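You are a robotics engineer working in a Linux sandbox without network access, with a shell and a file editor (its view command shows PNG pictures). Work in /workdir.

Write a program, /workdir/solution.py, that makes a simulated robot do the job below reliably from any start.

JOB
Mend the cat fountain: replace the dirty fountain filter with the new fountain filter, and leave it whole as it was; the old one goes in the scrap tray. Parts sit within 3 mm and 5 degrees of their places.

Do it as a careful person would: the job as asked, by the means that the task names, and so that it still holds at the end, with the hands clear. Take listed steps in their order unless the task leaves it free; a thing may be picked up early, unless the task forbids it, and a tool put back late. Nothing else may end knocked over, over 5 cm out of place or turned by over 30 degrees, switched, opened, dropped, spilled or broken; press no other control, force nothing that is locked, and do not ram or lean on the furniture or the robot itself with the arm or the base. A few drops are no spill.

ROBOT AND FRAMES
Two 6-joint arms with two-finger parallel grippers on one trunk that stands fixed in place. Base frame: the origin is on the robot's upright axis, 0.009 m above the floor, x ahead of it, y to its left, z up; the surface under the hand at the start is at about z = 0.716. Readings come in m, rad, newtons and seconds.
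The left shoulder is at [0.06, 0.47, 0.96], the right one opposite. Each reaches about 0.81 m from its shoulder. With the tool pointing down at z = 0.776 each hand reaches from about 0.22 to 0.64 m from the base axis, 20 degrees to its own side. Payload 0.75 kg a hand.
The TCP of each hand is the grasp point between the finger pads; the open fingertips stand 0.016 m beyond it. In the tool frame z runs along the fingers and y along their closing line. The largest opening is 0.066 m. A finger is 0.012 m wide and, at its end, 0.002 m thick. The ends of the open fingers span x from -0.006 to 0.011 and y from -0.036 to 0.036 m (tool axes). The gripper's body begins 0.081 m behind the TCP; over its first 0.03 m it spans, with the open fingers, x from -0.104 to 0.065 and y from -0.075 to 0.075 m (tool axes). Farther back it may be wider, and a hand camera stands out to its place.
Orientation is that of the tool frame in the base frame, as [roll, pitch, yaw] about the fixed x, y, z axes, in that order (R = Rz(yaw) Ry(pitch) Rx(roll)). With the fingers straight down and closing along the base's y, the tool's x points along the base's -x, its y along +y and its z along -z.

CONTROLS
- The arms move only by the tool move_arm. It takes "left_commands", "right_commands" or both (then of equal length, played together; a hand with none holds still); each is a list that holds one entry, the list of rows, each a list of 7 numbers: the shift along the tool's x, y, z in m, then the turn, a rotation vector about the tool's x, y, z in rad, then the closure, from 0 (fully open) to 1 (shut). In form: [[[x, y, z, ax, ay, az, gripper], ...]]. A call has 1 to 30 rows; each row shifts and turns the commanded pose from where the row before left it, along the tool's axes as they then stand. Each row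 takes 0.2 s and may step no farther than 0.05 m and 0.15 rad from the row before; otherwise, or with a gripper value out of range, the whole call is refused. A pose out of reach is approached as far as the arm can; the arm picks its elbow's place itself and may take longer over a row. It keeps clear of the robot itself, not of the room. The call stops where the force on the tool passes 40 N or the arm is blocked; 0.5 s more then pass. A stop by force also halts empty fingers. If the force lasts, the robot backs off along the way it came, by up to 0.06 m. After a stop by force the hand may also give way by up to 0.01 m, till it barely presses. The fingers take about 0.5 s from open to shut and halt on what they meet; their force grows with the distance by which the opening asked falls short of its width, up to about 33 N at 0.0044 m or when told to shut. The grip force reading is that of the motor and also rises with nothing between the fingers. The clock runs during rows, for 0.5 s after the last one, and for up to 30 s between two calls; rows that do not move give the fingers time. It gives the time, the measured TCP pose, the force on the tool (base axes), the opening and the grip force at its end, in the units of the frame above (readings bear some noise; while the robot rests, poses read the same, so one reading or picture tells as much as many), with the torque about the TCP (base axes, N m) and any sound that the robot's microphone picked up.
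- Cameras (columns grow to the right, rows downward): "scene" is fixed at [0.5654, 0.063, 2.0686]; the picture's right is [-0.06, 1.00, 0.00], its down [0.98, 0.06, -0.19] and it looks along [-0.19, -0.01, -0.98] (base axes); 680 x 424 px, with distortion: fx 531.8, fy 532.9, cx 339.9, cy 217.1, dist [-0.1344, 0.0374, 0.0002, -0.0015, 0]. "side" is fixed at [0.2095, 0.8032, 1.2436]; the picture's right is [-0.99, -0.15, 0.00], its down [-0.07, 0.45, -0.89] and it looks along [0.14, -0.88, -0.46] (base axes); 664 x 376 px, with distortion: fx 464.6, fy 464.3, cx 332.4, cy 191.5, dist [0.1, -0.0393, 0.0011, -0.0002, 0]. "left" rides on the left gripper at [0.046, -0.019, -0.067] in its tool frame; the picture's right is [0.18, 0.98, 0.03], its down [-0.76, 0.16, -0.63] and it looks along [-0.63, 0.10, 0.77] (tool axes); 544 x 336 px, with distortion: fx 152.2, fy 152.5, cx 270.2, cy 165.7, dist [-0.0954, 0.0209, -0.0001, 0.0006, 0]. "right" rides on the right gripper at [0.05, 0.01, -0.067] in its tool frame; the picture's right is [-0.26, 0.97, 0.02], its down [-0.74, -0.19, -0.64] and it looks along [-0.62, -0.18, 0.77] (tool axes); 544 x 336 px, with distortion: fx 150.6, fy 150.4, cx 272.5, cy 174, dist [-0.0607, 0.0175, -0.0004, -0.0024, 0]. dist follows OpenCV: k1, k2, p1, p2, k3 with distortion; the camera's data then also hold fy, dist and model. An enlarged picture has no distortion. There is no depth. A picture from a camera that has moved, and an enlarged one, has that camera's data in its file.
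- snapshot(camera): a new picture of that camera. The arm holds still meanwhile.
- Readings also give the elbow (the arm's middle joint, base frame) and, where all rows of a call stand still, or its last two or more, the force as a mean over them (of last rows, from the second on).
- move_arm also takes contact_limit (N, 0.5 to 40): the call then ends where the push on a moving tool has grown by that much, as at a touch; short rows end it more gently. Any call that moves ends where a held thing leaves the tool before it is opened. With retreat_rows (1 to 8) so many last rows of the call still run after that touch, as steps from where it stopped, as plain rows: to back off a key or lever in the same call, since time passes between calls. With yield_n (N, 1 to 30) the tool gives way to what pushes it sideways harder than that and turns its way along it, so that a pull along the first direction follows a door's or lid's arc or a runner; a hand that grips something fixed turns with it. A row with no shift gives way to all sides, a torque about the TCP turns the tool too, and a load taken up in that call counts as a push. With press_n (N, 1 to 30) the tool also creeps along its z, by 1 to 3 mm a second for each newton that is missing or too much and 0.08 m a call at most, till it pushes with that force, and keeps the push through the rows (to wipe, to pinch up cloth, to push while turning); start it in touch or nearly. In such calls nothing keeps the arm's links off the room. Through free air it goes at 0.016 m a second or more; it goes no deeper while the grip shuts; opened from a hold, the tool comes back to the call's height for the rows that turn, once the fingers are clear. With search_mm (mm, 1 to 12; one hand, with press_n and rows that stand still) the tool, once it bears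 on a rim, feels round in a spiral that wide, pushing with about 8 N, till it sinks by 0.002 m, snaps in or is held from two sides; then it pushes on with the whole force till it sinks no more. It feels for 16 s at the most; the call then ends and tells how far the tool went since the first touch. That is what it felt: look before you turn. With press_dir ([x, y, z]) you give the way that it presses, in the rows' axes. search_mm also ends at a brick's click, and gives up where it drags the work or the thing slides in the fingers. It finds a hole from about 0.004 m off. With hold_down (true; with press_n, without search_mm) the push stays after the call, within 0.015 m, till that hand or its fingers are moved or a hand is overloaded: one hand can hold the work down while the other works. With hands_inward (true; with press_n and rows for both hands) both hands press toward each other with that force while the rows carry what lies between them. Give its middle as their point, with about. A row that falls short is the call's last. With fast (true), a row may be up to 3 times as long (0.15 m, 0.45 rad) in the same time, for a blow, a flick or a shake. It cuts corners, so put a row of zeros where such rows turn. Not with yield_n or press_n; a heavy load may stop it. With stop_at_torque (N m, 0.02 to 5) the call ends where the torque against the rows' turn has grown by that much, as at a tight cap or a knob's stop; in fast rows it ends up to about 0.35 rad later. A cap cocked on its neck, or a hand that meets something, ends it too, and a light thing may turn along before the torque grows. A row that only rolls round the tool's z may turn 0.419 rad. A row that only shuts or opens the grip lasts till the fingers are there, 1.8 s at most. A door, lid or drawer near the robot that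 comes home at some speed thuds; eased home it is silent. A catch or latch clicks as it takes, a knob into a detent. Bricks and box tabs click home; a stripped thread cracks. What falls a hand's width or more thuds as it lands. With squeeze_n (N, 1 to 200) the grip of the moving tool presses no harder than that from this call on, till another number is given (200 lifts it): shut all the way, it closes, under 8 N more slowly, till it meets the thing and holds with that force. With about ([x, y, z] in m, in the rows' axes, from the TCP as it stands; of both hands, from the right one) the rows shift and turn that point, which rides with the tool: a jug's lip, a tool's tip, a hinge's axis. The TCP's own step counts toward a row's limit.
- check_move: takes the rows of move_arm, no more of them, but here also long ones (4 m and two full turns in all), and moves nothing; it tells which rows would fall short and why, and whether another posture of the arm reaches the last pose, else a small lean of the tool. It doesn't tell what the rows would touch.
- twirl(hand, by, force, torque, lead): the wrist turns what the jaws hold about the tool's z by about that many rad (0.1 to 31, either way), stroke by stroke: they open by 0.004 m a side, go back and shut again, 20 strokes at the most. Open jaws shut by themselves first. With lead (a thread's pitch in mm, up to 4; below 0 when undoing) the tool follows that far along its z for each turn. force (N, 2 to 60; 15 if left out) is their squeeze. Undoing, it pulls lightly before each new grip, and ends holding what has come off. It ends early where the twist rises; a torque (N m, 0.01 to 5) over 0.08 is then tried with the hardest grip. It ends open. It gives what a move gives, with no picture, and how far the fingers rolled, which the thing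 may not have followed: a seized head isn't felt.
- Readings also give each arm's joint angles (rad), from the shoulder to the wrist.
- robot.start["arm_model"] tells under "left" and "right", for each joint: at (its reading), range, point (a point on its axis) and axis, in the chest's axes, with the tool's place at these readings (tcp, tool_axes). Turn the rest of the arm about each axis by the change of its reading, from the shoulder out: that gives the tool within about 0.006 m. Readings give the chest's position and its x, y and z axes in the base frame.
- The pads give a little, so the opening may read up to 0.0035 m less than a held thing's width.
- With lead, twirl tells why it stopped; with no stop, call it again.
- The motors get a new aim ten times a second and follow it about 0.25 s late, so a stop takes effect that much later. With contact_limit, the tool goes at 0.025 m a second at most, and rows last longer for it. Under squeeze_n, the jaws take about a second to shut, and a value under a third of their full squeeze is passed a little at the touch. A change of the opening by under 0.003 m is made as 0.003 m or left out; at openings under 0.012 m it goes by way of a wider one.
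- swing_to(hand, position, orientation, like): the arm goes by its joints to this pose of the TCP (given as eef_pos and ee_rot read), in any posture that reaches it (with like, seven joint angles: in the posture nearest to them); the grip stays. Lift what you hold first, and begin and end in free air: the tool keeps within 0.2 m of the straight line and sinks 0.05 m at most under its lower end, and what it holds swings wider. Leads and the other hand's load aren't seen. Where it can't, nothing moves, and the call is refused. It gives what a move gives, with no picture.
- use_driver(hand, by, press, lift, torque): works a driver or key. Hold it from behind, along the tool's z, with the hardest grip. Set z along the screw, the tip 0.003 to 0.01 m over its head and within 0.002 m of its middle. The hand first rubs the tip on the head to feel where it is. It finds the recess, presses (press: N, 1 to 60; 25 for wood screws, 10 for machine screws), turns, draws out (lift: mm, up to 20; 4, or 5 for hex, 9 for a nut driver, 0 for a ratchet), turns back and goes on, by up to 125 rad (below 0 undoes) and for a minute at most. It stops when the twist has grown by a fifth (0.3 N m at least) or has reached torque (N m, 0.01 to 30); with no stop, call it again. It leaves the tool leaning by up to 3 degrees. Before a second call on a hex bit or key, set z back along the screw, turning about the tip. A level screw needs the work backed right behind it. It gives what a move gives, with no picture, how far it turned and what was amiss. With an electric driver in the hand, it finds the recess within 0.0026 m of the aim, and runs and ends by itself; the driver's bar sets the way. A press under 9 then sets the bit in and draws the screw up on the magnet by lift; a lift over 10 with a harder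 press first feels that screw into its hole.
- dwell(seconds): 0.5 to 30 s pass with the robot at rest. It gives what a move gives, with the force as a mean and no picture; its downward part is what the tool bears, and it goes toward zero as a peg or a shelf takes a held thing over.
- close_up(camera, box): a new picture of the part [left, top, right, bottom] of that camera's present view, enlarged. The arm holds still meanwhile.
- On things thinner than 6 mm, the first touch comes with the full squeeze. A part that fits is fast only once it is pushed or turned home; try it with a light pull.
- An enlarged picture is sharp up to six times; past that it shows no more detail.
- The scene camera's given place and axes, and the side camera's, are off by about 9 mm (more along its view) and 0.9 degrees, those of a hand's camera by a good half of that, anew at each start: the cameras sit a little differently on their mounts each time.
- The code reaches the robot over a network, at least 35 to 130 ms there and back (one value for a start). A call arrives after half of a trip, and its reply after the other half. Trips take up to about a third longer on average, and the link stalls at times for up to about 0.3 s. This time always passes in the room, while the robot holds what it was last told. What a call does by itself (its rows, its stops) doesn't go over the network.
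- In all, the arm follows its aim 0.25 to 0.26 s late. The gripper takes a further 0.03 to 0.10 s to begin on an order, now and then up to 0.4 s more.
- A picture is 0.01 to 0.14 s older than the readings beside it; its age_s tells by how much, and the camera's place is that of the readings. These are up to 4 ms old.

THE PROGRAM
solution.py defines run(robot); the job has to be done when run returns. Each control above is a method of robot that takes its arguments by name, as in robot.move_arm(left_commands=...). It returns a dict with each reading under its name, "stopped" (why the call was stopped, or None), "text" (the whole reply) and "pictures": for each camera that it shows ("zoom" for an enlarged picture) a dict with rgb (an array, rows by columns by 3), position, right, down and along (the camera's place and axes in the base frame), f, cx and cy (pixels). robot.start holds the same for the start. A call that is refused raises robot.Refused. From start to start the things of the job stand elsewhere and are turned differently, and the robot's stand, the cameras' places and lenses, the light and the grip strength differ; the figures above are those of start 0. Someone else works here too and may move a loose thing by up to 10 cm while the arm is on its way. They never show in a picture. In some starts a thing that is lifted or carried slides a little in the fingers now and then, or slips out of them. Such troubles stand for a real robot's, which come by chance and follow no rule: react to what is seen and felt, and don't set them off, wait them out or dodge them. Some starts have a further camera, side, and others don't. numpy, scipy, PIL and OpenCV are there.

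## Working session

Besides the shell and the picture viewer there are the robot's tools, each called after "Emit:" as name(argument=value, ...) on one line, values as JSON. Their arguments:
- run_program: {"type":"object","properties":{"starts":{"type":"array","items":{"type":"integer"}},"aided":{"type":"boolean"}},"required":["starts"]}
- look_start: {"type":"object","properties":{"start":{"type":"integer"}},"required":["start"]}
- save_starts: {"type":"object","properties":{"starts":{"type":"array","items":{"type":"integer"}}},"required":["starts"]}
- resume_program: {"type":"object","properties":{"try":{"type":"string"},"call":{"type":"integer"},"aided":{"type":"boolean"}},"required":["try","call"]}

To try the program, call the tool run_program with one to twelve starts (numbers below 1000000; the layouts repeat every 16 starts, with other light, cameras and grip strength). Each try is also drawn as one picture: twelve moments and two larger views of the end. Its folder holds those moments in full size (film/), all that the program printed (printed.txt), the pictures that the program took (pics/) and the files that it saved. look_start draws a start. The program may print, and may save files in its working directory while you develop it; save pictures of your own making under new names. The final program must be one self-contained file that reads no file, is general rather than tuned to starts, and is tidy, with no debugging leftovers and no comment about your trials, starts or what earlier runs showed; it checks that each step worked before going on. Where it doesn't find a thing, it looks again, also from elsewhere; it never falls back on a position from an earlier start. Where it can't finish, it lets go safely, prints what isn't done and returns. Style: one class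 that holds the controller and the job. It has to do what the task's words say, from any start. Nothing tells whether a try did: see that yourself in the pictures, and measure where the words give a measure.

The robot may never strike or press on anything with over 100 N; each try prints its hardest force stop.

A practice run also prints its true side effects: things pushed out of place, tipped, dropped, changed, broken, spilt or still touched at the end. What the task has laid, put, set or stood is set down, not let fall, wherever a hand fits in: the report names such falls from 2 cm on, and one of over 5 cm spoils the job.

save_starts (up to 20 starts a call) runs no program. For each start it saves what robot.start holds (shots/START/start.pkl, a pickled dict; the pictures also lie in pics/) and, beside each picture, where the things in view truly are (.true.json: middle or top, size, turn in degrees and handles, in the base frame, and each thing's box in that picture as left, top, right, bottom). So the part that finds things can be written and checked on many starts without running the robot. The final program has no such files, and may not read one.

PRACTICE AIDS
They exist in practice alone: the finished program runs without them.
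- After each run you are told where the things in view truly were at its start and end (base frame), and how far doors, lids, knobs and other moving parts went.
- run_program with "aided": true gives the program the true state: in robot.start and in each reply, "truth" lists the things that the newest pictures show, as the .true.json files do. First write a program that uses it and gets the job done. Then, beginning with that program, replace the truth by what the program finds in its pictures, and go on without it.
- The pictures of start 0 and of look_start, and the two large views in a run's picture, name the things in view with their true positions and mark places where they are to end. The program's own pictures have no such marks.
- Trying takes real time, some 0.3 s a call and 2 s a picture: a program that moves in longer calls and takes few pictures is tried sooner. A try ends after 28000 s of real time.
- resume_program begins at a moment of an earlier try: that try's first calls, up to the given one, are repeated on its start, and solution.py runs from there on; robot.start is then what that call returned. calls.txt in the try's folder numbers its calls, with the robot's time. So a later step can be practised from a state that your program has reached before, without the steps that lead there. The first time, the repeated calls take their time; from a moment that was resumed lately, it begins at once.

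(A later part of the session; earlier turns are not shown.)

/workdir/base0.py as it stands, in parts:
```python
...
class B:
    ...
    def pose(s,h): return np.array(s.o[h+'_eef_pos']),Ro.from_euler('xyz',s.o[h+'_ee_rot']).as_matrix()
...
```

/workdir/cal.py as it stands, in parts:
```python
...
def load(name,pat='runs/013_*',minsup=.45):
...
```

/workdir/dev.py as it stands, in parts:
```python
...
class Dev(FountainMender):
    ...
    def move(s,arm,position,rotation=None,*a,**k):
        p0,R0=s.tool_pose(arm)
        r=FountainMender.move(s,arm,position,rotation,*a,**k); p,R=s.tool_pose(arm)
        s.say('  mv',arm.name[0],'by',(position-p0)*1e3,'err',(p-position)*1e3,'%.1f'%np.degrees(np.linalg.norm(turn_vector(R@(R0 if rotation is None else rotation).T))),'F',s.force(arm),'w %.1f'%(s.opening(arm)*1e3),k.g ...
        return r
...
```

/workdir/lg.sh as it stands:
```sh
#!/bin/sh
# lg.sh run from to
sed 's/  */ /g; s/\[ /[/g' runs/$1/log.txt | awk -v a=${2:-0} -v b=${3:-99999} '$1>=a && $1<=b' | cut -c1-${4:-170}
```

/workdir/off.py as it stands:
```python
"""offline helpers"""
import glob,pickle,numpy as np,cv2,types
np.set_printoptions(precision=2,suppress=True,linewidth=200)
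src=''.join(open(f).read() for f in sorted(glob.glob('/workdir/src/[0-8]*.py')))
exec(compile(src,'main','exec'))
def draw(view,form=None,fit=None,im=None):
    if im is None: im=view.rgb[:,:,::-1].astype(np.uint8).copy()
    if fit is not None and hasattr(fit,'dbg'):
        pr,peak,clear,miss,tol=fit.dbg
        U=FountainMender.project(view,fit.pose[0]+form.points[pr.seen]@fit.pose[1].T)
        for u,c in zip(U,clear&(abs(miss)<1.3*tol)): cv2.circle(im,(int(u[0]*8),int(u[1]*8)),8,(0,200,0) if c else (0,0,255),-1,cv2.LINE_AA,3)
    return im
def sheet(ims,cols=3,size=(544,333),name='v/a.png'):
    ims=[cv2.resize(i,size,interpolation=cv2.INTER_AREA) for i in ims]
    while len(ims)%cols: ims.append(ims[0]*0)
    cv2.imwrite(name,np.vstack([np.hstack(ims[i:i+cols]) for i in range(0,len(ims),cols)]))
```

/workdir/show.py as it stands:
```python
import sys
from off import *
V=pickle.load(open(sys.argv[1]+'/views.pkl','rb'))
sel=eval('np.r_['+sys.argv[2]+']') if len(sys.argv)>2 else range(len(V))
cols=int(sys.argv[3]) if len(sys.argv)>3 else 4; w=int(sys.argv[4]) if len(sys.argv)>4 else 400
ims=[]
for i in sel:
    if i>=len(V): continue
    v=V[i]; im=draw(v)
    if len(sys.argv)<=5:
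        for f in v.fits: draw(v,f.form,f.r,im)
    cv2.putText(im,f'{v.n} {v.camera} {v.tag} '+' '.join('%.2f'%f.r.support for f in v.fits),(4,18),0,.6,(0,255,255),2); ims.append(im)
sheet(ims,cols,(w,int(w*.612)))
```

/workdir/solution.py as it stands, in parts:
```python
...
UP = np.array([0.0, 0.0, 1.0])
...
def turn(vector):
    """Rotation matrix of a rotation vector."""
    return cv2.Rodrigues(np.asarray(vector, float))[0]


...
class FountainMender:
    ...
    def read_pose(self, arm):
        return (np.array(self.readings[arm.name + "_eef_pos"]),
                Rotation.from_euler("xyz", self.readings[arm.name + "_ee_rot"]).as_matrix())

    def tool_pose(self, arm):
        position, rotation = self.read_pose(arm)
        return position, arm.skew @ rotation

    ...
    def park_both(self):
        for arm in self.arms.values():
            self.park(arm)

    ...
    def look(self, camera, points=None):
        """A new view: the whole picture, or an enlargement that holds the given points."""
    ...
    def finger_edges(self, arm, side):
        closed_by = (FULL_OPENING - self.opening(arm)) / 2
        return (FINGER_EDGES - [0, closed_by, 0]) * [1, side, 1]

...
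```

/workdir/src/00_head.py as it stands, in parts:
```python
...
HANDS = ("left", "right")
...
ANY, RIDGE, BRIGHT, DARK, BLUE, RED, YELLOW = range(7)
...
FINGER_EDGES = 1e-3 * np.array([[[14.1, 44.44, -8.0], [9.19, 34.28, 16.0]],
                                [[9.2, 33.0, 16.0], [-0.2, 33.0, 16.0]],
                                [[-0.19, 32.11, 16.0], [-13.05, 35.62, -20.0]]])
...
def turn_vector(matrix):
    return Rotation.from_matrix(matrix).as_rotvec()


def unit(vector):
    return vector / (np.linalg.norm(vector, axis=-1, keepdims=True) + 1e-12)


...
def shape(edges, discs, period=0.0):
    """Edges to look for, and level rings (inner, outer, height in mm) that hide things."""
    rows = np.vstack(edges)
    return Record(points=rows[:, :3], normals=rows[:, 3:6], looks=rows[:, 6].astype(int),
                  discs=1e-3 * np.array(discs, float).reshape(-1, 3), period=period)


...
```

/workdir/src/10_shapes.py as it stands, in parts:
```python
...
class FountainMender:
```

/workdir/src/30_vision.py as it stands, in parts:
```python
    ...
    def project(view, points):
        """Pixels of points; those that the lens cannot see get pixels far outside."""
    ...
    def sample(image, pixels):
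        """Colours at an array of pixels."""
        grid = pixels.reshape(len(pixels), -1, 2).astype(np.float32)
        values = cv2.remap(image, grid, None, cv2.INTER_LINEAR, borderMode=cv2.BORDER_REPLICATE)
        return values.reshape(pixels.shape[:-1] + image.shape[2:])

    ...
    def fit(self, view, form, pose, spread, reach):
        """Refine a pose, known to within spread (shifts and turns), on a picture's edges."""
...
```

View /workdir/runs/020_start12/film.png

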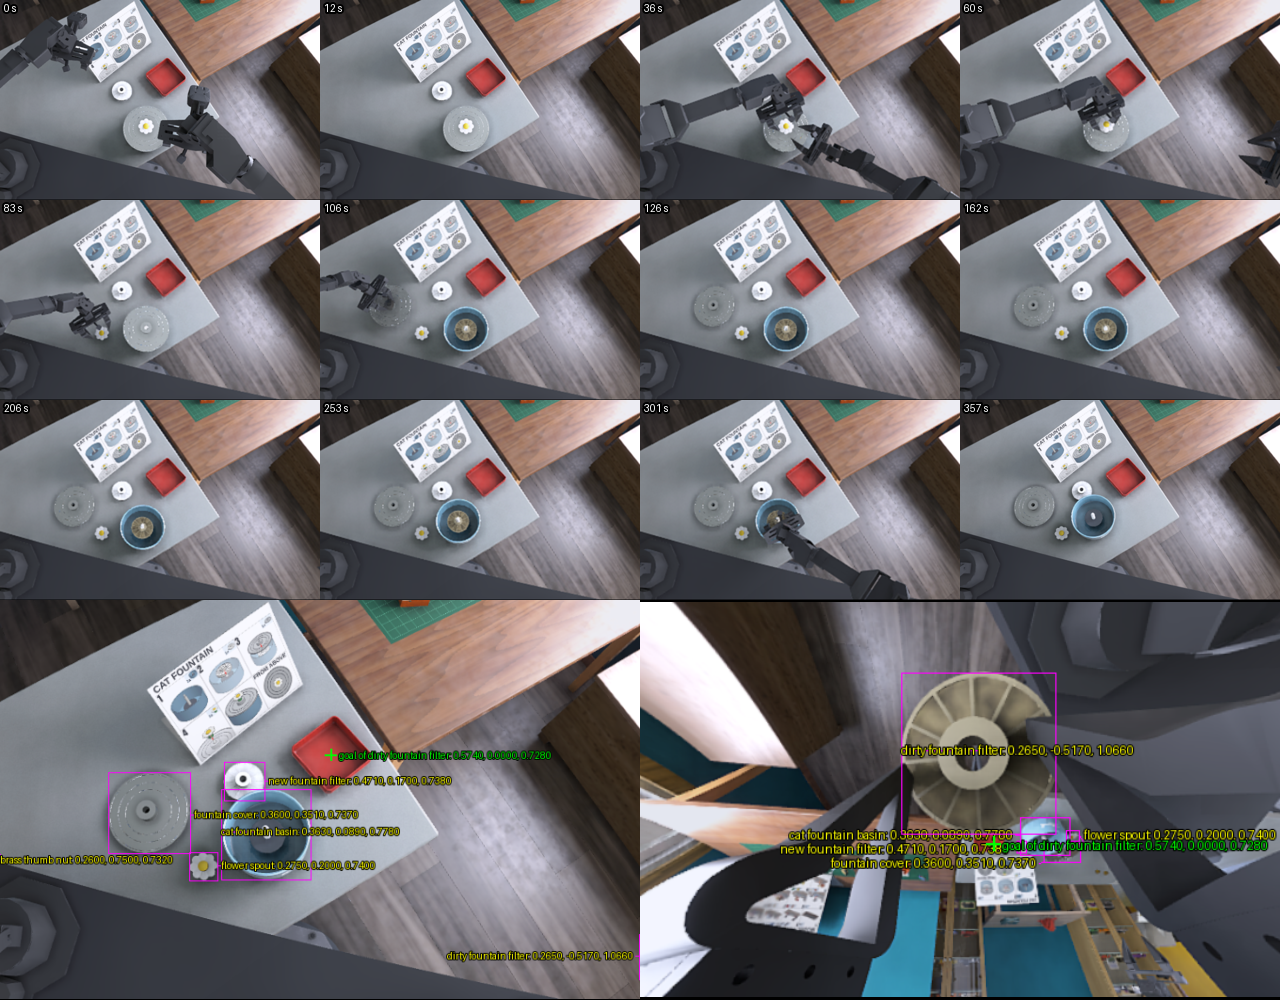

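```bash
cd /workdir && python3 show.py runs/020_start12 0,1,30,31,32,37 3 640; python3 - <<'EOF'
from off import *
for r in ['020_start12','020_start14','020_start0','020_start4','020_start5','020_start15']:
    V=pickle.load(open(f'runs/{r}/views.pkl','rb'))
    print(r,[(v.camera,v.fits[0].r.support.round(2),v.fits[0].r.pose[0]*1e3,np.degrees(turn_vector(v.fits[0].r.pose[1]))) for v in V[:2]])
EOF
./lg.sh 020_start12 19 48 140
```

```text
020_start12 [('left', np.float64(0.85), array([ 1.49, -0.59, -2.79]), array([-0.11, -0.34, -0.14])), ('right', np.float64(0.65), array([  7.35,   6.68, -10.58]), array([-0.2 ,  0.28, -0.19]))]
020_start14 [('left', np.float64(0.85), array([-9.56, -3.28,  0.82]), array([-0.26, -0.22,  0.22])), ('right', np.float64(0.78), array([-3.19, -5.11,  2.13]), array([-0.04, -0.09, -0.04]))]
020_start0 [('left', np.float64(0.85), array([ 3.66, -9.36, -4.73]), array([ 0.03, -0.18,  0.12])), ('right', np.float64(0.85), array([-2.18, -3.91,  3.78]), array([ 0.17, -0.13, -0.13]))]
020_start4 [('left', np.float64(0.87), array([-4.47,  4.76,  0.95]), array([-0.12, -0.3 ,  0.42])), ('right', np.float64(0.85), array([ 7.11,  0.58, -1.89]), array([ 0.04, -0.15, -0.39]))]
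020_start5 [('left', np.float64(0.81), array([-6.99,  5.52,  5.86]), array([ 0.22, -0.4 , -0.39])), ('right', np.float64(0.83), array([-3.83, -2.76,  6.76]), array([ 0.25, -0.05, -0.3 ]))]
020_start15 [('left', np.float64(0.85), array([-3.88, -0.93,  9.49]), array([0.11, 0.  , 0.15])), ('right', np.float64(0.84), array([-3.68, -1.9 , -1.  ]), array([-0.21, -0.05,  0.36]))]
19.5 travel l err [1.5 1.3 -0. ] q [0.9 0.6 1.3 0.4 1.3 1.4] 
19.5 see 11 WHOLE 0.94/0.91 WHOLE 0.92/0.90 WHOLE 0.94/0.91 d [0.3 -7.7 6.8] skew [-0.5 -0.9]
19.5 PLAN flower spout left cost 4.4 [24. -139.1 -131.5] [275. 200. 726.9]
21.3 jaws l w 66.1 0.1 moved [0.1 -0.3 -0.2] F [-11.7 15.5 0.6] 
22.2 travel l err [0.2 -0.6 0.1] q [0.9 0.6 1.2 0.4 1.3 1.5] 
22.2 see 12 WHOLE 0.94/0.90 WHOLE 0.94/0.90 WHOLE 0.94/0.90 d [-0.4 -0.3 -0.3] skew [-0.7 -1.1]
23.6 jaws r w 49.9 0.1 moved [0. -0.1 -0.1] F [0.2 -0.8 4.3] 
32.2 travel r err [0.2 -0.9 -0.5] q [0.9 0.2 2.3 2.5 0.5 0.4] 
32.2 see 13 WHOLE 0.60/0.83 WHOLE 0.59/0.83 WHOLE 0.55/0.86 d [0.6 8.4 -9.2] skew [-2.3 -1.9]
34.7 mv r by [17.6 50.4 -60.7] err [1.4 1.2 0.5] 0.4 F [-5. -8.5 7.3] w 49.9 
36.1 see 14 WHOLE 0.63/0.70 WHOLE 0.62/0.70 d [-0.5 0.4 -1.3] skew [-4.2 -1.4]
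37.5 mv r by [1.2 -2.1 -15.1] err [-0.7 0.1 -0.4] 0.3 F [1.8 3.3 6. ] w 49.9 
38.8 see 15 WHOLE 0.55/0.74 WHOLE 0.54/0.74 d [-0.2 1.4 -0.4] skew [-4.7 -1.4]
41.4 mv r by [0. 0. 0.] err [1.9 -2. 0. ] 1.4 F [-1.7 -2.5 31.1] w 49.9 [-0. -0. -15.] 
42.6 mv l by [-0.6 0.7 -22.9] err [-1. 1.7 -2.9] 0.4 F [1.4 -1.7 6.9] w 66.1 
42.6 see 16 WHOLE 0.89/0.87 WHOLE 0.89/0.87 WHOLE 0.89/0.87 d [0.6 0. -0. ] skew [-0.8 -1. ]
44.3 mv l by [1.6 -1.7 -27.2] err [-1.5 0.9 -1.6] 0.7 F [3.1 -1.2 6. ] w 66.1 
44.3 see 17 WHOLE 0.89/0.78 WHOLE 0.88/0.78 d [-0.3 0.2 -0.2] skew [-0.8 -0.9]
46.2 jaws l w 52.5 32.8 moved [0.7 -0.7 -0.5] F [10.3 -9.7 8.8] 
47.6 mv l by [0. 0. 0.] err [0.2 -0.8 2.8] 0.2 F [-5.6 8.8 -10.4] w 52.5 [0. 0. 4.] heard: pop
```

View /workdir/v/a.png

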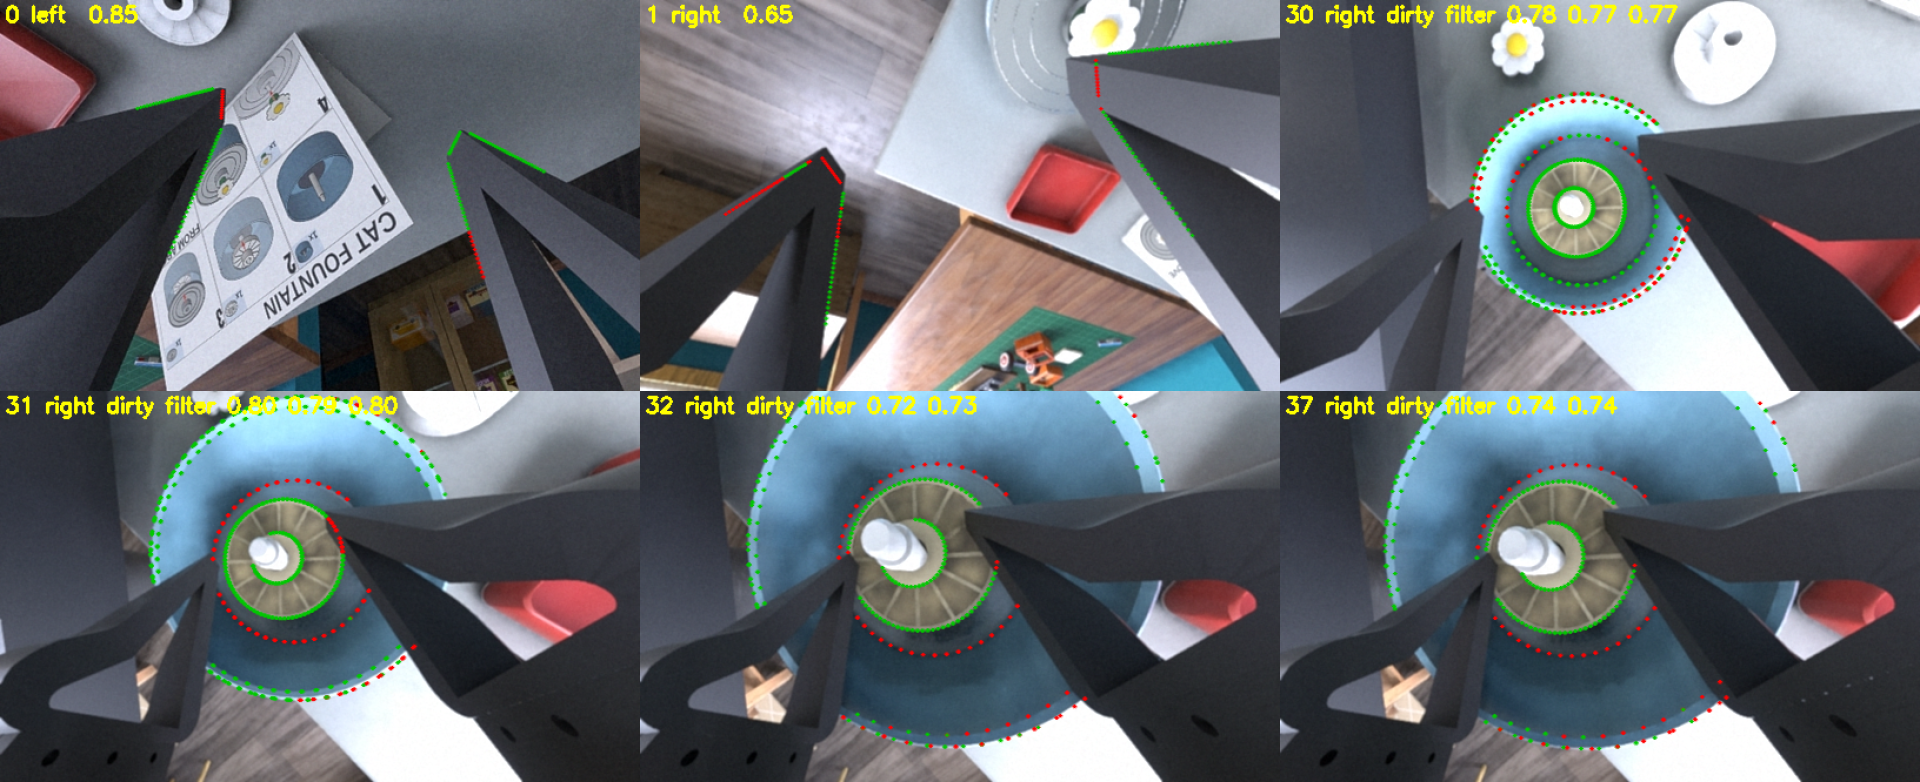

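```bash
cd /workdir && cat > e13.py <<'EOF'
def main(s):
    def peek(arm):
        position, rotation = s.tool_pose(arm)
        edges = np.vstack([s.finger_edges(arm, 1), s.finger_edges(arm, -1)[:, ::-1]])
        view = s.look(arm.name, position + (edges.reshape(-1, 3) * 1.3) @ rotation.T)
        view.place, view.axes, view.fingers = arm.eye, arm.eye_axes, []
    for arm in s.arms.values(): peek(arm)
    s.park_both()
    for arm in s.arms.values():
        peek(arm)
        p,R=s.read_pose(arm)
        for a in (0.6,-0.6):
            s.move(arm,p,turn(a*UP)@R); peek(arm)
EOF
cat src/*.py dev.py e13.py > solution.py; ./lg.sh 020_start14 250 297 150;  ./lg.sh 020_start14 346 396 130 | grep -v FIND
```

```text
250.9 mv r by [0. 0. 40.] err [-0.5 -1. -1.7] 0.5 F [0. -0.1 -9.8] w 66.1 
250.9 see 53 FILLED 0.88/0.83 FILLED 0.91/0.84 FILLED 0.89/0.84 d [0.6 -1.3 0.1] skew [-3.1 -0.5]
250.9 PLAN cover left cost 7.2 [38. -72.9 -66.2] [470. -105. 799.5]
252.6 mv r by [0. 0. 68.3] err [-0.7 -1.2 -2.2] 0.2 F [0. 0.2 -8.7] w 66.1 
257.5 travel r err [-1.1 1.1 -2.1] q [-0.2 -0.5 2. 0. 1.6 -1.4] 
258.5 jaws l w 66.1 0.0 moved [0. 0. 0.] F [-7.5 -3. -8.2] 
268.3 travel l err [-0.7 0.4 0.8] q [0.9 0.9 0.7 0.2 0.8 2.8] 
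268.3 see 54 FILLED 0.80/0.87 FILLED 0.81/0.88 FILLED 0.82/0.88 d [-0.2 -7.9 -6.6] skew [-2. 0.5]
273.3 travel l err [-0.7 -0.5 0.3] q [0.1 0.2 2.1 0.9 0.8 1.4] 
273.3 see 55 COVER 0.97/0.91 COVER 0.96/0.91 COVER 0.97/0.91 d [1.3 2.2 -1.1] skew [-1.7 -0.4]
276.5 mv l by [1.9 2.7 -123.9] err [2.6 -1. 1.3] 0.6 F [-10. 2.6 5.6] w 66.1 
276.5 see 56 COVER 0.97/0.82 COVER 0.99/0.81 COVER 0.99/0.81 d [-1.3 -1.3 0.9] skew [-1.1 -0.5]
278.2 mv l by [-3.9 -0.3 -30.5] err [2.5 0.5 1.7] 0.2 F [-9.4 1.5 7.3] w 66.1 
278.2 see 57 COVER 0.99/0.81 COVER 0.99/0.81 d [-0.3 -0.4 0.4] skew [-0.9 -0.4]
279.3 mv l by [-2.8 -0.9 -1.2] err [2. -0.2 0.5] 0.3 F [6.4 0.1 3.7] w 66.1 
279.3 see 58 COVER 0.98/0.81 COVER 0.99/0.81 d [-0. -0.2 0.1] skew [-1. -0.3]
280.4 mv l by [-2. 0. -0.4] err [-0.4 -0.3 0.6] 0.2 F [8.3 -2.1 -9.7] w 66.1 
280.4 see 59 COVER 0.98/0.82 COVER 0.98/0.82 d [-0.4 -0.2 0.1] skew [-1. -0.4]
282.2 jaws l w 38.4 32.8 moved [-0.5 0.3 -0.1] F [12.7 -0.7 -4.2] 
285.8 mv l by [0. 0. 130.2] err [-0.9 0. -2.8] 0.6 F [-2. -0.5 -12. ] w 38.4 
285.8 load 60 0.96/0.74 grip-pad [-3.6 0.1 5.5] turn [-0.5 0.8 -0.4]
290.3 mv l by [32.4 -423.6 7. ] err [-2.3 1.7 -7. ] 1.0 F [-20.9 28.4 -2.4] w 38.4 
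290.3 load 61 0.93/0.74 grip-pad [-3.6 0.1 5.4] turn [0. 0. 0.]
291.6 mv l by [7.7 1.9 -9.8] err [0.7 3.7 -6.6] 1.3 F [-0.1 -1.6 3.7] w 38.4 
293.0 load 62 0.94/0.74 grip-pad [-3.6 0.1 5.5] turn [-0. -0. -0.]
293.0 tip 63 1.42 d [-2.6 2. ] off [0.7 1.3 27.8]
294.6 MISHAP stopped in row 3 (left hand): the force on the tool passed its limit at 40 N (the readings are from after the stop); the commanded pose i
295.5 jaws r w 66.1 0.0 moved [0. 0. 0.] F [1.5 -0.5 1.4] stops so far: 1, the hardest at 40 N
296.3 PLAN cover left cost 4.1 [38. -64.7 -73.4] [430. 310. 729.8]
348.8 travel l err [0.2 -0.7 -0.1] q [0.2 0.1 2. 0.5 0.8 1.8] stops so far: 1, the hardest at 40 N
348.8 see 82 COVER 0.94/0.95 COVER 0.95/0.96 COVER 0.94/0.96 d [1.3 -4.8 -2. ] skew [-2. -0.2]
352.0 mv l by [1.1 -4.2 -120.7] err [-0.2 -1. 0.9] 0.5 F [-11. 3.2 6. ] w 66.1 stops so far: 1, the hardest at 40 N
352.0 see 83 COVER 0.92/0.85 COVER 0.24/0.87 COVER 0.92/0.85 d [-1. -1.3 0.8] skew [-1.5 -0.2]
353.6 mv l by [-0.7 -0.3 -30. ] err [0.6 0.7 0.8] 0.1 F [-10.6 2.2 6.8] w 66.1 stops so far: 1, the hardest at 40 N
353.6 see 84 COVER 0.92/0.82 COVER 0.92/0.82 d [-0.3 -0.4 -0.1] skew [-1.3 -0.2]
355.4 jaws l w 38.4 33.4 moved [1.2 0.6 -0.1] F [-8.5 3.7 6. ] stops so far: 1, the hardest at 40 N
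358.2 MISHAP the cover slipped out of the fingers
359.6 jaws l w 65.7 0.1 moved [-0.1 1. -0.3] F [-5.1 1.5 -0.6] stops so far: 1, the hardest at 40 N
361.1 mv l by [0. 0. 75.5] err [-0.8 0. -2.6] 0.6 F [-1.1 0.7 -10.6] w 65.7 stops so far: 1, the hardest at 40 N
369.6 travel l err [-0.3 -0.7 -0.2] q [-0.2 -0.5 2. 0. 1.7 -1.4] stops so far: 1, the hardest at 40 N
371.3 jaws r w 66.1 0.1 moved [0. 0. 0.] F [2.2 -0.3 1.8] stops so far: 1, the hardest at 40 N
372.1 PLAN cover left cost 5.0 [24. -72.2 -66.1] [478.8 -5.8 798.8]
378.1 jaws l w 65.7 0.0 moved [0. 0. 0.] F [-1.3 -0.8 2.8] stops so far: 1, the hardest at 40 N
387.7 travel l err [-0.8 -0.2 -1. ] q [0.8 0.8 0.9 0.2 1. 2.7] stops so far: 1, the hardest at 40 N
387.7 see 98 FILLED 0.86/0.92 FILLED 0.85/0.92 FILLED 0.86/0.92 d [1.6 -8.1 -5. ] skew [-2.7 0.3]
391.9 travel l err [-0. 0.4 -1.5] q [0.2 0.1 2. 0.5 0.8 1.8] stops so far: 1, the hardest at 40 N
391.9 see 99 COVER 0.94/0.96 COVER 0.95/0.95 COVER 0.96/0.95 d [1.4 -4.6 -1.7] skew [-1.9 -0.1]
394.9 mv l by [1.4 -5. -118.9] err [0.2 -1.3 1.1] 0.2 F [-11. 3.6 5.5] w 65.7 stops so far: 1, the hardest at 40 N
394.9 see 100 COVER 0.11/0.85 COVER 0.11/0.84 d [0. 0. 0.] skew [-1.9 -0.1]
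394.9 MISHAP the cover is not seen as it should be
```

Emit:
run_program(starts=[12,2,28,7,9,10,11,13], aided=true)

```text
start 12: the program ran to its end; ended at 22 s after 16 calls; force stops 0; side effects: none; picture: runs/021_start12/film.png
truly, at the start (base frame, m): cat fountain basin middle [0.327, 0.027, 0.778], turned -32.0 degrees; new fountain filter middle [0.471, 0.17, 0.738], turned -75.0 degrees; fountain cover middle [0.327, 0.027, 0.807], turned -32.0 degrees; flower spout middle [0.327, 0.027, 0.836], turned -32.0 degrees; scrap top [0.574, 0.0, 0.728], turned -37.0 degrees; leaflet middle [0.654, 0.248, 0.82], turned -35.0 degrees; scrap tray middle [0.574, 0.0, 0.739], turned -37.0 degrees
truly, at the end (base frame, m): cat fountain basin middle [0.327, 0.027, 0.778], turned -32.0 degrees; new fountain filter middle [0.471, 0.17, 0.738], turned -75.0 degrees; fountain cover middle [0.327, 0.027, 0.807], turned -32.0 degrees; flower spout middle [0.327, 0.027, 0.836], turned -32.0 degrees; scrap top [0.574, 0.0, 0.728], turned -37.0 degrees; nose cone middle [0.14, 0.506, 0.734], turned -26.0 degrees; brass thumb nut middle [0.26, 0.75, 0.732], turned 9.0 degrees

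start 2: the program ran to its end; ended at 23 s after 16 calls; force stops 0; side effects: none; picture: runs/021_start2/film.png
truly, at the start (base frame, m): cat fountain basin middle [0.389, 0.027, 0.781], turned -72.0 degrees; new fountain filter middle [0.312, 0.219, 0.741], turned 85.0 degrees; fountain cover middle [0.389, 0.027, 0.81], turned -72.0 degrees; flower spout middle [0.389, 0.027, 0.839], turned -72.0 degrees; scrap top [0.465, -0.217, 0.732], turned -102.0 degrees; scrap tray middle [0.465, -0.217, 0.743], turned -102.0 degrees; leaflet middle [0.599, 0.042, 0.823], turned -77.0 degrees
truly, at the end (base frame, m): cat fountain basin middle [0.389, 0.027, 0.781], turned -72.0 degrees; new fountain filter middle [0.312, 0.219, 0.741], turned 85.0 degrees; fountain cover middle [0.389, 0.027, 0.81], turned -72.0 degrees; flower spout middle [0.389, 0.027, 0.839], turned -72.0 degrees; scrap top [0.465, -0.217, 0.732], turned -102.0 degrees; nose cone middle [0.542, 0.526, 0.737], turned -85.0 degrees

start 28: the program ran to its end; ended at 23 s after 16 calls; force stops 0; side effects: none; picture: runs/021_start28/film.png
truly, at the start (base frame, m): cat fountain basin middle [0.304, -0.063, 0.77], turned -77.0 degrees; new fountain filter middle [0.507, -0.065, 0.73], turned -120.0 degrees; fountain cover middle [0.304, -0.063, 0.799], turned -77.0 degrees; flower spout middle [0.304, -0.063, 0.828], turned -77.0 degrees; scrap top [0.459, -0.257, 0.721], turned -82.0 degrees; scrap tray middle [0.459, -0.257, 0.732], turned -82.0 degrees; leaflet middle [0.692, -0.138, 0.813], turned -80.0 degrees
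truly, at the end (base frame, m): cat fountain basin middle [0.304, -0.063, 0.77], turned -77.0 degrees; new fountain filter middle [0.507, -0.065, 0.73], turned -120.0 degrees; fountain cover middle [0.304, -0.063, 0.799], turned -77.0 degrees; flower spout middle [0.304, -0.063, 0.828], turned -77.0 degrees; scrap top [0.459, -0.257, 0.721], turned -82.0 degrees; nose cone middle [0.51, 0.407, 0.726], turned -71.0 degrees

start 7: the program ran to its end; ended at 23 s after 16 calls; force stops 0; side effects: none; picture: runs/021_start7/film.png
truly, at the start (base frame, m): cat fountain basin middle [0.365, -0.112, 0.772], turned -85.0 degrees; new fountain filter middle [0.429, 0.06, 0.732], turned -154.0 degrees; fountain cover middle [0.365, -0.112, 0.801], turned -85.0 degrees; flower spout middle [0.365, -0.112, 0.831], turned -85.0 degrees; scrap top [0.365, -0.321, 0.723], turned -111.0 degrees; scrap tray middle [0.365, -0.321, 0.734], turned -111.0 degrees; leaflet middle [0.676, -0.084, 0.815], turned -81.0 degrees; nose cone middle [0.578, 0.285, 0.728], turned -155.0 degrees
truly, at the end (base frame, m): cat fountain basin middle [0.365, -0.112, 0.772], turned -85.0 degrees; new fountain filter middle [0.429, 0.06, 0.732], turned -154.0 degrees; fountain cover middle [0.365, -0.112, 0.801], turned -85.0 degrees; flower spout middle [0.365, -0.112, 0.831], turned -85.0 degrees; scrap top [0.365, -0.321, 0.723], turned -111.0 degrees; scrap tray middle [0.365, -0.321, 0.734], turned -111.0 degrees

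start 9: the program ran to its end; ended at 23 s after 16 calls; force stops 0; side effects: none; picture: runs/021_start9/film.png
truly, at the start (base frame, m): cat fountain basin middle [0.453, -0.004, 0.786], turned -104.0 degrees; new fountain filter middle [0.497, 0.264, 0.746], turned 140.0 degrees; fountain cover middle [0.453, -0.004, 0.815], turned -104.0 degrees; flower spout middle [0.453, -0.004, 0.844], turned -104.0 degrees; scrap top [0.555, -0.221, 0.737], turned -110.0 degrees; scrap tray middle [0.555, -0.221, 0.748], turned -110.0 degrees
truly, at the end (base frame, m): cat fountain basin middle [0.453, -0.004, 0.786], turned -104.0 degrees; new fountain filter middle [0.497, 0.264, 0.746], turned 140.0 degrees; fountain cover middle [0.453, -0.004, 0.815], turned -104.0 degrees; flower spout middle [0.453, -0.004, 0.844], turned -104.0 degrees; scrap top [0.555, -0.221, 0.737], turned -110.0 degrees

start 10: the program ran to its end; ended at 22 s after 16 calls; force stops 0; side effects: none; picture: runs/021_start10/film.png
truly, at the start (base frame, m): cat fountain basin middle [0.366, -0.008, 0.782], turned -96.0 degrees; new fountain filter middle [0.474, 0.215, 0.742], turned 104.0 degrees; fountain cover middle [0.366, -0.008, 0.811], turned -96.0 degrees; flower spout middle [0.366, -0.008, 0.84], turned -96.0 degrees; scrap top [0.508, -0.2, 0.733], turned -85.0 degrees; scrap tray middle [0.508, -0.2, 0.744], turned -85.0 degrees
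truly, at the end (base frame, m): cat fountain basin middle [0.366, -0.008, 0.782], turned -96.0 degrees; new fountain filter middle [0.474, 0.215, 0.742], turned 104.0 degrees; fountain cover middle [0.366, -0.008, 0.811], turned -96.0 degrees; flower spout middle [0.366, -0.008, 0.84], turned -96.0 degrees; scrap top [0.508, -0.2, 0.733], turned -85.0 degrees; nose cone middle [0.52, 0.47, 0.738], turned -61.0 degrees; three-vaned rotor middle [0.516, 0.657, 0.745], turned -48.0 degrees

start 11: the program ran to its end; ended at 23 s after 16 calls; force stops 0; side effects: none; picture: runs/021_start11/film.png
truly, at the start (base frame, m): cat fountain basin middle [0.424, -0.032, 0.77], turned -84.0 degrees; new fountain filter middle [0.379, 0.166, 0.73], turned -17.0 degrees; fountain cover middle [0.424, -0.032, 0.799], turned -84.0 degrees; flower spout middle [0.424, -0.032, 0.828], turned -84.0 degrees; scrap top [0.513, -0.237, 0.721], turned -97.0 degrees; leaflet middle [0.723, 0.089, 0.812], turned -55.0 degrees; scrap tray middle [0.513, -0.237, 0.732], turned -97.0 degrees; nose cone middle [0.511, 0.415, 0.726], turned -90.0 degrees
truly, at the end (base frame, m): cat fountain basin middle [0.424, -0.032, 0.77], turned -84.0 degrees; new fountain filter middle [0.379, 0.166, 0.73], turned -17.0 degrees; fountain cover middle [0.424, -0.032, 0.799], turned -84.0 degrees; flower spout middle [0.424, -0.032, 0.828], turned -84.0 degrees; scrap top [0.513, -0.237, 0.721], turned -97.0 degrees; three-vaned rotor middle [0.505, 0.643, 0.733], turned -138.0 degrees; nose cone middle [0.511, 0.415, 0.726], turned -90.0 degrees

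start 13: the program ran to its end; ended at 23 s after 16 calls; force stops 0; side effects: none; picture: runs/021_start13/film.png
truly, at the start (base frame, m): cat fountain basin middle [0.359, -0.004, 0.787], turned -86.0 degrees; new fountain filter middle [0.522, 0.19, 0.747], turned 91.0 degrees; fountain cover middle [0.359, -0.004, 0.816], turned -86.0 degrees; flower spout middle [0.359, -0.004, 0.845], turned -86.0 degrees; scrap top [0.424, -0.228, 0.738], turned -112.0 degrees; scrap tray middle [0.424, -0.228, 0.749], turned -112.0 degrees; leaflet middle [0.624, -0.154, 0.829], turned -108.0 degrees
truly, at the end (base frame, m): cat fountain basin middle [0.359, -0.004, 0.787], turned -86.0 degrees; new fountain filter middle [0.522, 0.19, 0.747], turned 91.0 degrees; fountain cover middle [0.359, -0.004, 0.816], turned -86.0 degrees; flower spout middle [0.359, -0.004, 0.845], turned -86.0 degrees; scrap top [0.424, -0.228, 0.738], turned -112.0 degrees; nose cone middle [0.549, 0.416, 0.743], turned -82.0 degrees
```

```bash
cd /workdir && ./lg.sh 020_start14 294 329 120 | sed 's/stops so.*//'; cat > cal4.py <<'EOF'
from off import *
F=FountainMender.__new__(FountainMender)
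def tipshape(eye,look):
    edges = np.vstack([FINGER_EDGES, (FINGER_EDGES*[1,-1,1])[:, ::-1]]); rows = []; idx=[]
    for k,(a, b) in enumerate(edges):
        count = 24
        outward = unit(np.cross(a - eye, b - eye))
        rows += [[*(a + (b - a) * share), *outward, look] for share in np.linspace(0.08, 0.92, count)]; idx+=[k]*count
    return shape([rows], []),np.array(idx)
def coarse(view,tips):
    shifts = np.mgrid[-16:16.1:.8, -16:16.1:.8, -18:18.1:2].reshape(3, -1).T @ view.axes * 1e-3
    points = tips.points[::3] + shifts[:, None]
    light = np.log(cv2.GaussianBlur(view.rgb.astype(np.float32).max(2), (0, 0), 1.5) + 10)
    outside, inside = (F.sample(light, F.project(view, points + step * tips.normals[::3])) for step in (0.0008, -0.0008))
    return shifts,np.minimum(np.abs(outside - inside), 0.25).mean(1)
if __name__=='__main__':
  for r in sorted(glob.glob('runs/021_*')):
    V=pickle.load(open(r+'/views.pkl','rb'))
    for h in HANDS:
        W=[v for v in V if v.camera==h]; tips,idx=tipshape(W[0].place,ANY)
        for v in W: v.rgb=v.rgb.astype(np.float32)
        C=[coarse(v,tips) for v in W]; sh=C[0][0]; s=sh[sum(c[1] for c in C).argmax()]
        fits=[F.fit(v,tips,(s,np.eye(3)),[0.002]*3+[0.006]*3,reach=0.0015) for v in W]
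        P=np.array([f.pose[0] for f in fits]); m=np.median(P,0)
        print(r[9:],h[0],s*1e3,m*1e3,'single',np.array([np.linalg.norm(sh[c[1].argmax()]-m) for c in C])*1e3,'fit',np.linalg.norm(P-m,axis=1)*1e3,np.array([f.support for f in fits]))
EOF
python3 cal4.py
```

```text
294.6 MISHAP stopped in row 3 (left hand): the force on the tool passed its limit at 40 N (the readings are from after t
295.5 jaws r w 66.1 0.0 moved [0. 0. 0.] F [1.5 -0.5 1.4] 
296.3 PLAN cover left cost 4.1 [38. -64.7 -73.4] [430. 310. 729.8]
298.0 mv l by [0. 0. 31.] err [-2. 1.2 -13.5] 1.1 F [-1.8 3.9 -10.1] w 38.4 
298.0 load 64 0.92/0.74 grip-pad [-3.6 0.1 5.4] turn [0. -0. 0.]
302.5 mv l by [-36.1 416.5 11.9] err [-2.4 -0.4 -6.8] 1.1 F [14.2 -2.8 -7.5] w 38.4 
302.5 load 65 0.95/0.74 grip-pad [-3.5 0. 5.6] turn [-0.1 0.5 -0.1]
304.4 mv l by [2.3 0.4 -70.1] err [-2.3 1.5 -3.8] 1.0 F [3.1 -1. 4.2] w 38.4 
304.4 load 66 0.97/0.74 grip-pad [-3.5 0. 5.6] turn [0. 0. 0.]
305.5 mv l by [6.7 1.1 -0.5] err [-1. 0.2 -2.9] 0.8 F [-11. 0.8 4.3] w 38.4 
313.6 LANDED [-4.9 0.5 -1.4]
314.6 mv l by [0. 0. -1.] err [0. 0. 1.] 0.0 F [-11.8 2.3 14. ] w 38.4 [0. 0. 0.] 
315.7 jaws l w 66.1 0.0 moved [-0.5 1.9 -3.8] F [-8.8 2.8 5.7] 
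317.5 mv l by [0. 0. 40.] err [-2.5 1.2 -5.1] 0.7 F [11.1 -1.7 -10.7] w 66.1 
317.5 see 67 COVER 0.96/0.85 COVER 0.97/0.85 COVER 0.97/0.85 d [0.4 0.5 0. ] skew [-1.3 -0.2]
318.7 jaws l w 66.1 0.0 moved [0. 0. 0.] F [11.4 -1.8 -9.8] 
320.4 mv l by [0. 0. 114.3] err [0.5 0.2 -3.5] 0.6 F [-2. -0.3 -10. ] w 66.1 
328.2 travel l err [1.2 -3.4 0.4] q [-0.2 -0.5 2. -0. 1.7 -1.4] 
329.0 FIND cover views 68 69 0.93 [427.3 318.8 729.8] tilt 0 False
329.0 FIND fountain views 70 71 0.83 [478.9 -5.6 729.8] tilt 0 False
329.0 FIND scrap tray views 72 73 1.00 [388.8 -260.1 729.8] tilt 0 False
329.0 FIND flower spout views 74 75 0.94 [556.7 -298.9 752.8] tilt 0 False
329.0 FIND dirty filter views 76 77 1.00 [387.1 -262.7 729.8] tilt 0 False
329.0 PLAN cover left cost 5.0 [24. -72.4 -65.8] [478.9 -5.6 798.8]
start10 l [ 1.27 -3.9  -3.07] [ 1.1  -4.22 -2.97] single [2.28 0.45 0.38 2.28] fit [0.04 0.04 0.07 0.74] [0.92 0.95 0.93 0.82]
start10 r [-7.36 -1.62  4.25] [-7.43 -1.79  5.26] single [0.91 1.03 9.28 1.03] fit [0.05 1.44 0.78 0.05] [0.85 0.85 0.81 0.83]
start11 l [ 0.93 -1.87  3.53] [ 0.89 -2.45  1.76] single [0.99 0.79 0.6  6.93] fit [0.12 0.12 0.12 3.31] [0.88 0.84 0.78 0.63]
start11 r [2.9  0.34 4.3 ] [2.62 0.17 4.25] single [ 0.34  0.34 13.14  2.19] fit [0.02 0.08 1.54 0.02] [0.82 0.8  0.76 0.84]
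start12 l [ 2.1  -0.83 -3.3 ] [ 1.14 -0.05 -1.59] single [2.11 0.84 0.38 6.6 ] fit [0.02 0.1  0.04 0.05] [0.84 0.81 0.83 0.83]
start12 r [ 5.35  3.61 -0.09] [ 5.42  3.5  -0.18] single [0.78 6.69 0.69 0.16] fit [0.27 0.58 0.11 0.19] [0.94 0.77 0.93 0.92]
start13 l [-0.59  0.19 -0.5 ] [-0.92  0.04  0.05] single [0.86 0.66 0.66 0.66] fit [0.04 0.04 0.05 0.11] [0.83 0.93 0.88 0.91]
start13 r [-3.84  0.03  2.11] [-3.63  0.1   1.92] single [1.92 2.07 0.29 1.72] fit [0.11 0.87 0.17 0.05] [0.74 0.8  0.86 0.81]
start2 l [-9.48  3.09 10.15] [-10.24   3.49  11.7 ] single [0.72 0.41 1.77 1.77] fit [0.02 0.02 0.04 1.22] [0.83 0.83 0.83 0.83]
start2 r [-2.71  3.61 -3.96] [-2.73  3.27 -3.73] single [2.46 0.4  0.4  2.3 ] fit [0.04 0.04 0.12 0.04] [0.8  0.92 0.85 0.94]
start28 l [-6.85  1.44  5.03] [-7.24  2.16  7.15] single [2.06 0.19 0.64 6.64] fit [0.07 0.15 0.11 1.13] [0.75 0.79 0.81 0.79]
start28 r [0.37 1.68 0.5 ] [0.45 1.62 1.05] single [0.62 1.63 8.99 1.01] fit [0.16 0.02 0.11 0.02] [0.83 0.83 0.8  0.84]
start7 l [-9.02  0.03  8.43] [-8.84 -0.11  8.12] single [0.38 1.64 0.38 1.64] fit [0.03 0.01 0.01 0.01] [0.74 0.75 0.78 0.78]
start7 r [-6.47  2.87  3.84] [-5.94  2.8   2.96] single [1.03 1.03 1.03 1.06] fit [0.01 0.05 0.27 0.02] [0.77 0.77 0.69 0.75]
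start9 l [-2.88 -6.51  9.26] [-3.44 -6.06  9.44] single [0.74 0.86 0.74 0.74] fit [0.12 0.02 0.05 0.16] [0.83 0.8  0.83 0.72]
start9 r [ -4.49  -1.88 -10.22] [-4.51 -1.78 -9.51] single [0.73 6.55 7.   1.01] fit [0.07 0.04 0.02 0.02] [0.83 0.83 0.76 0.85]
```

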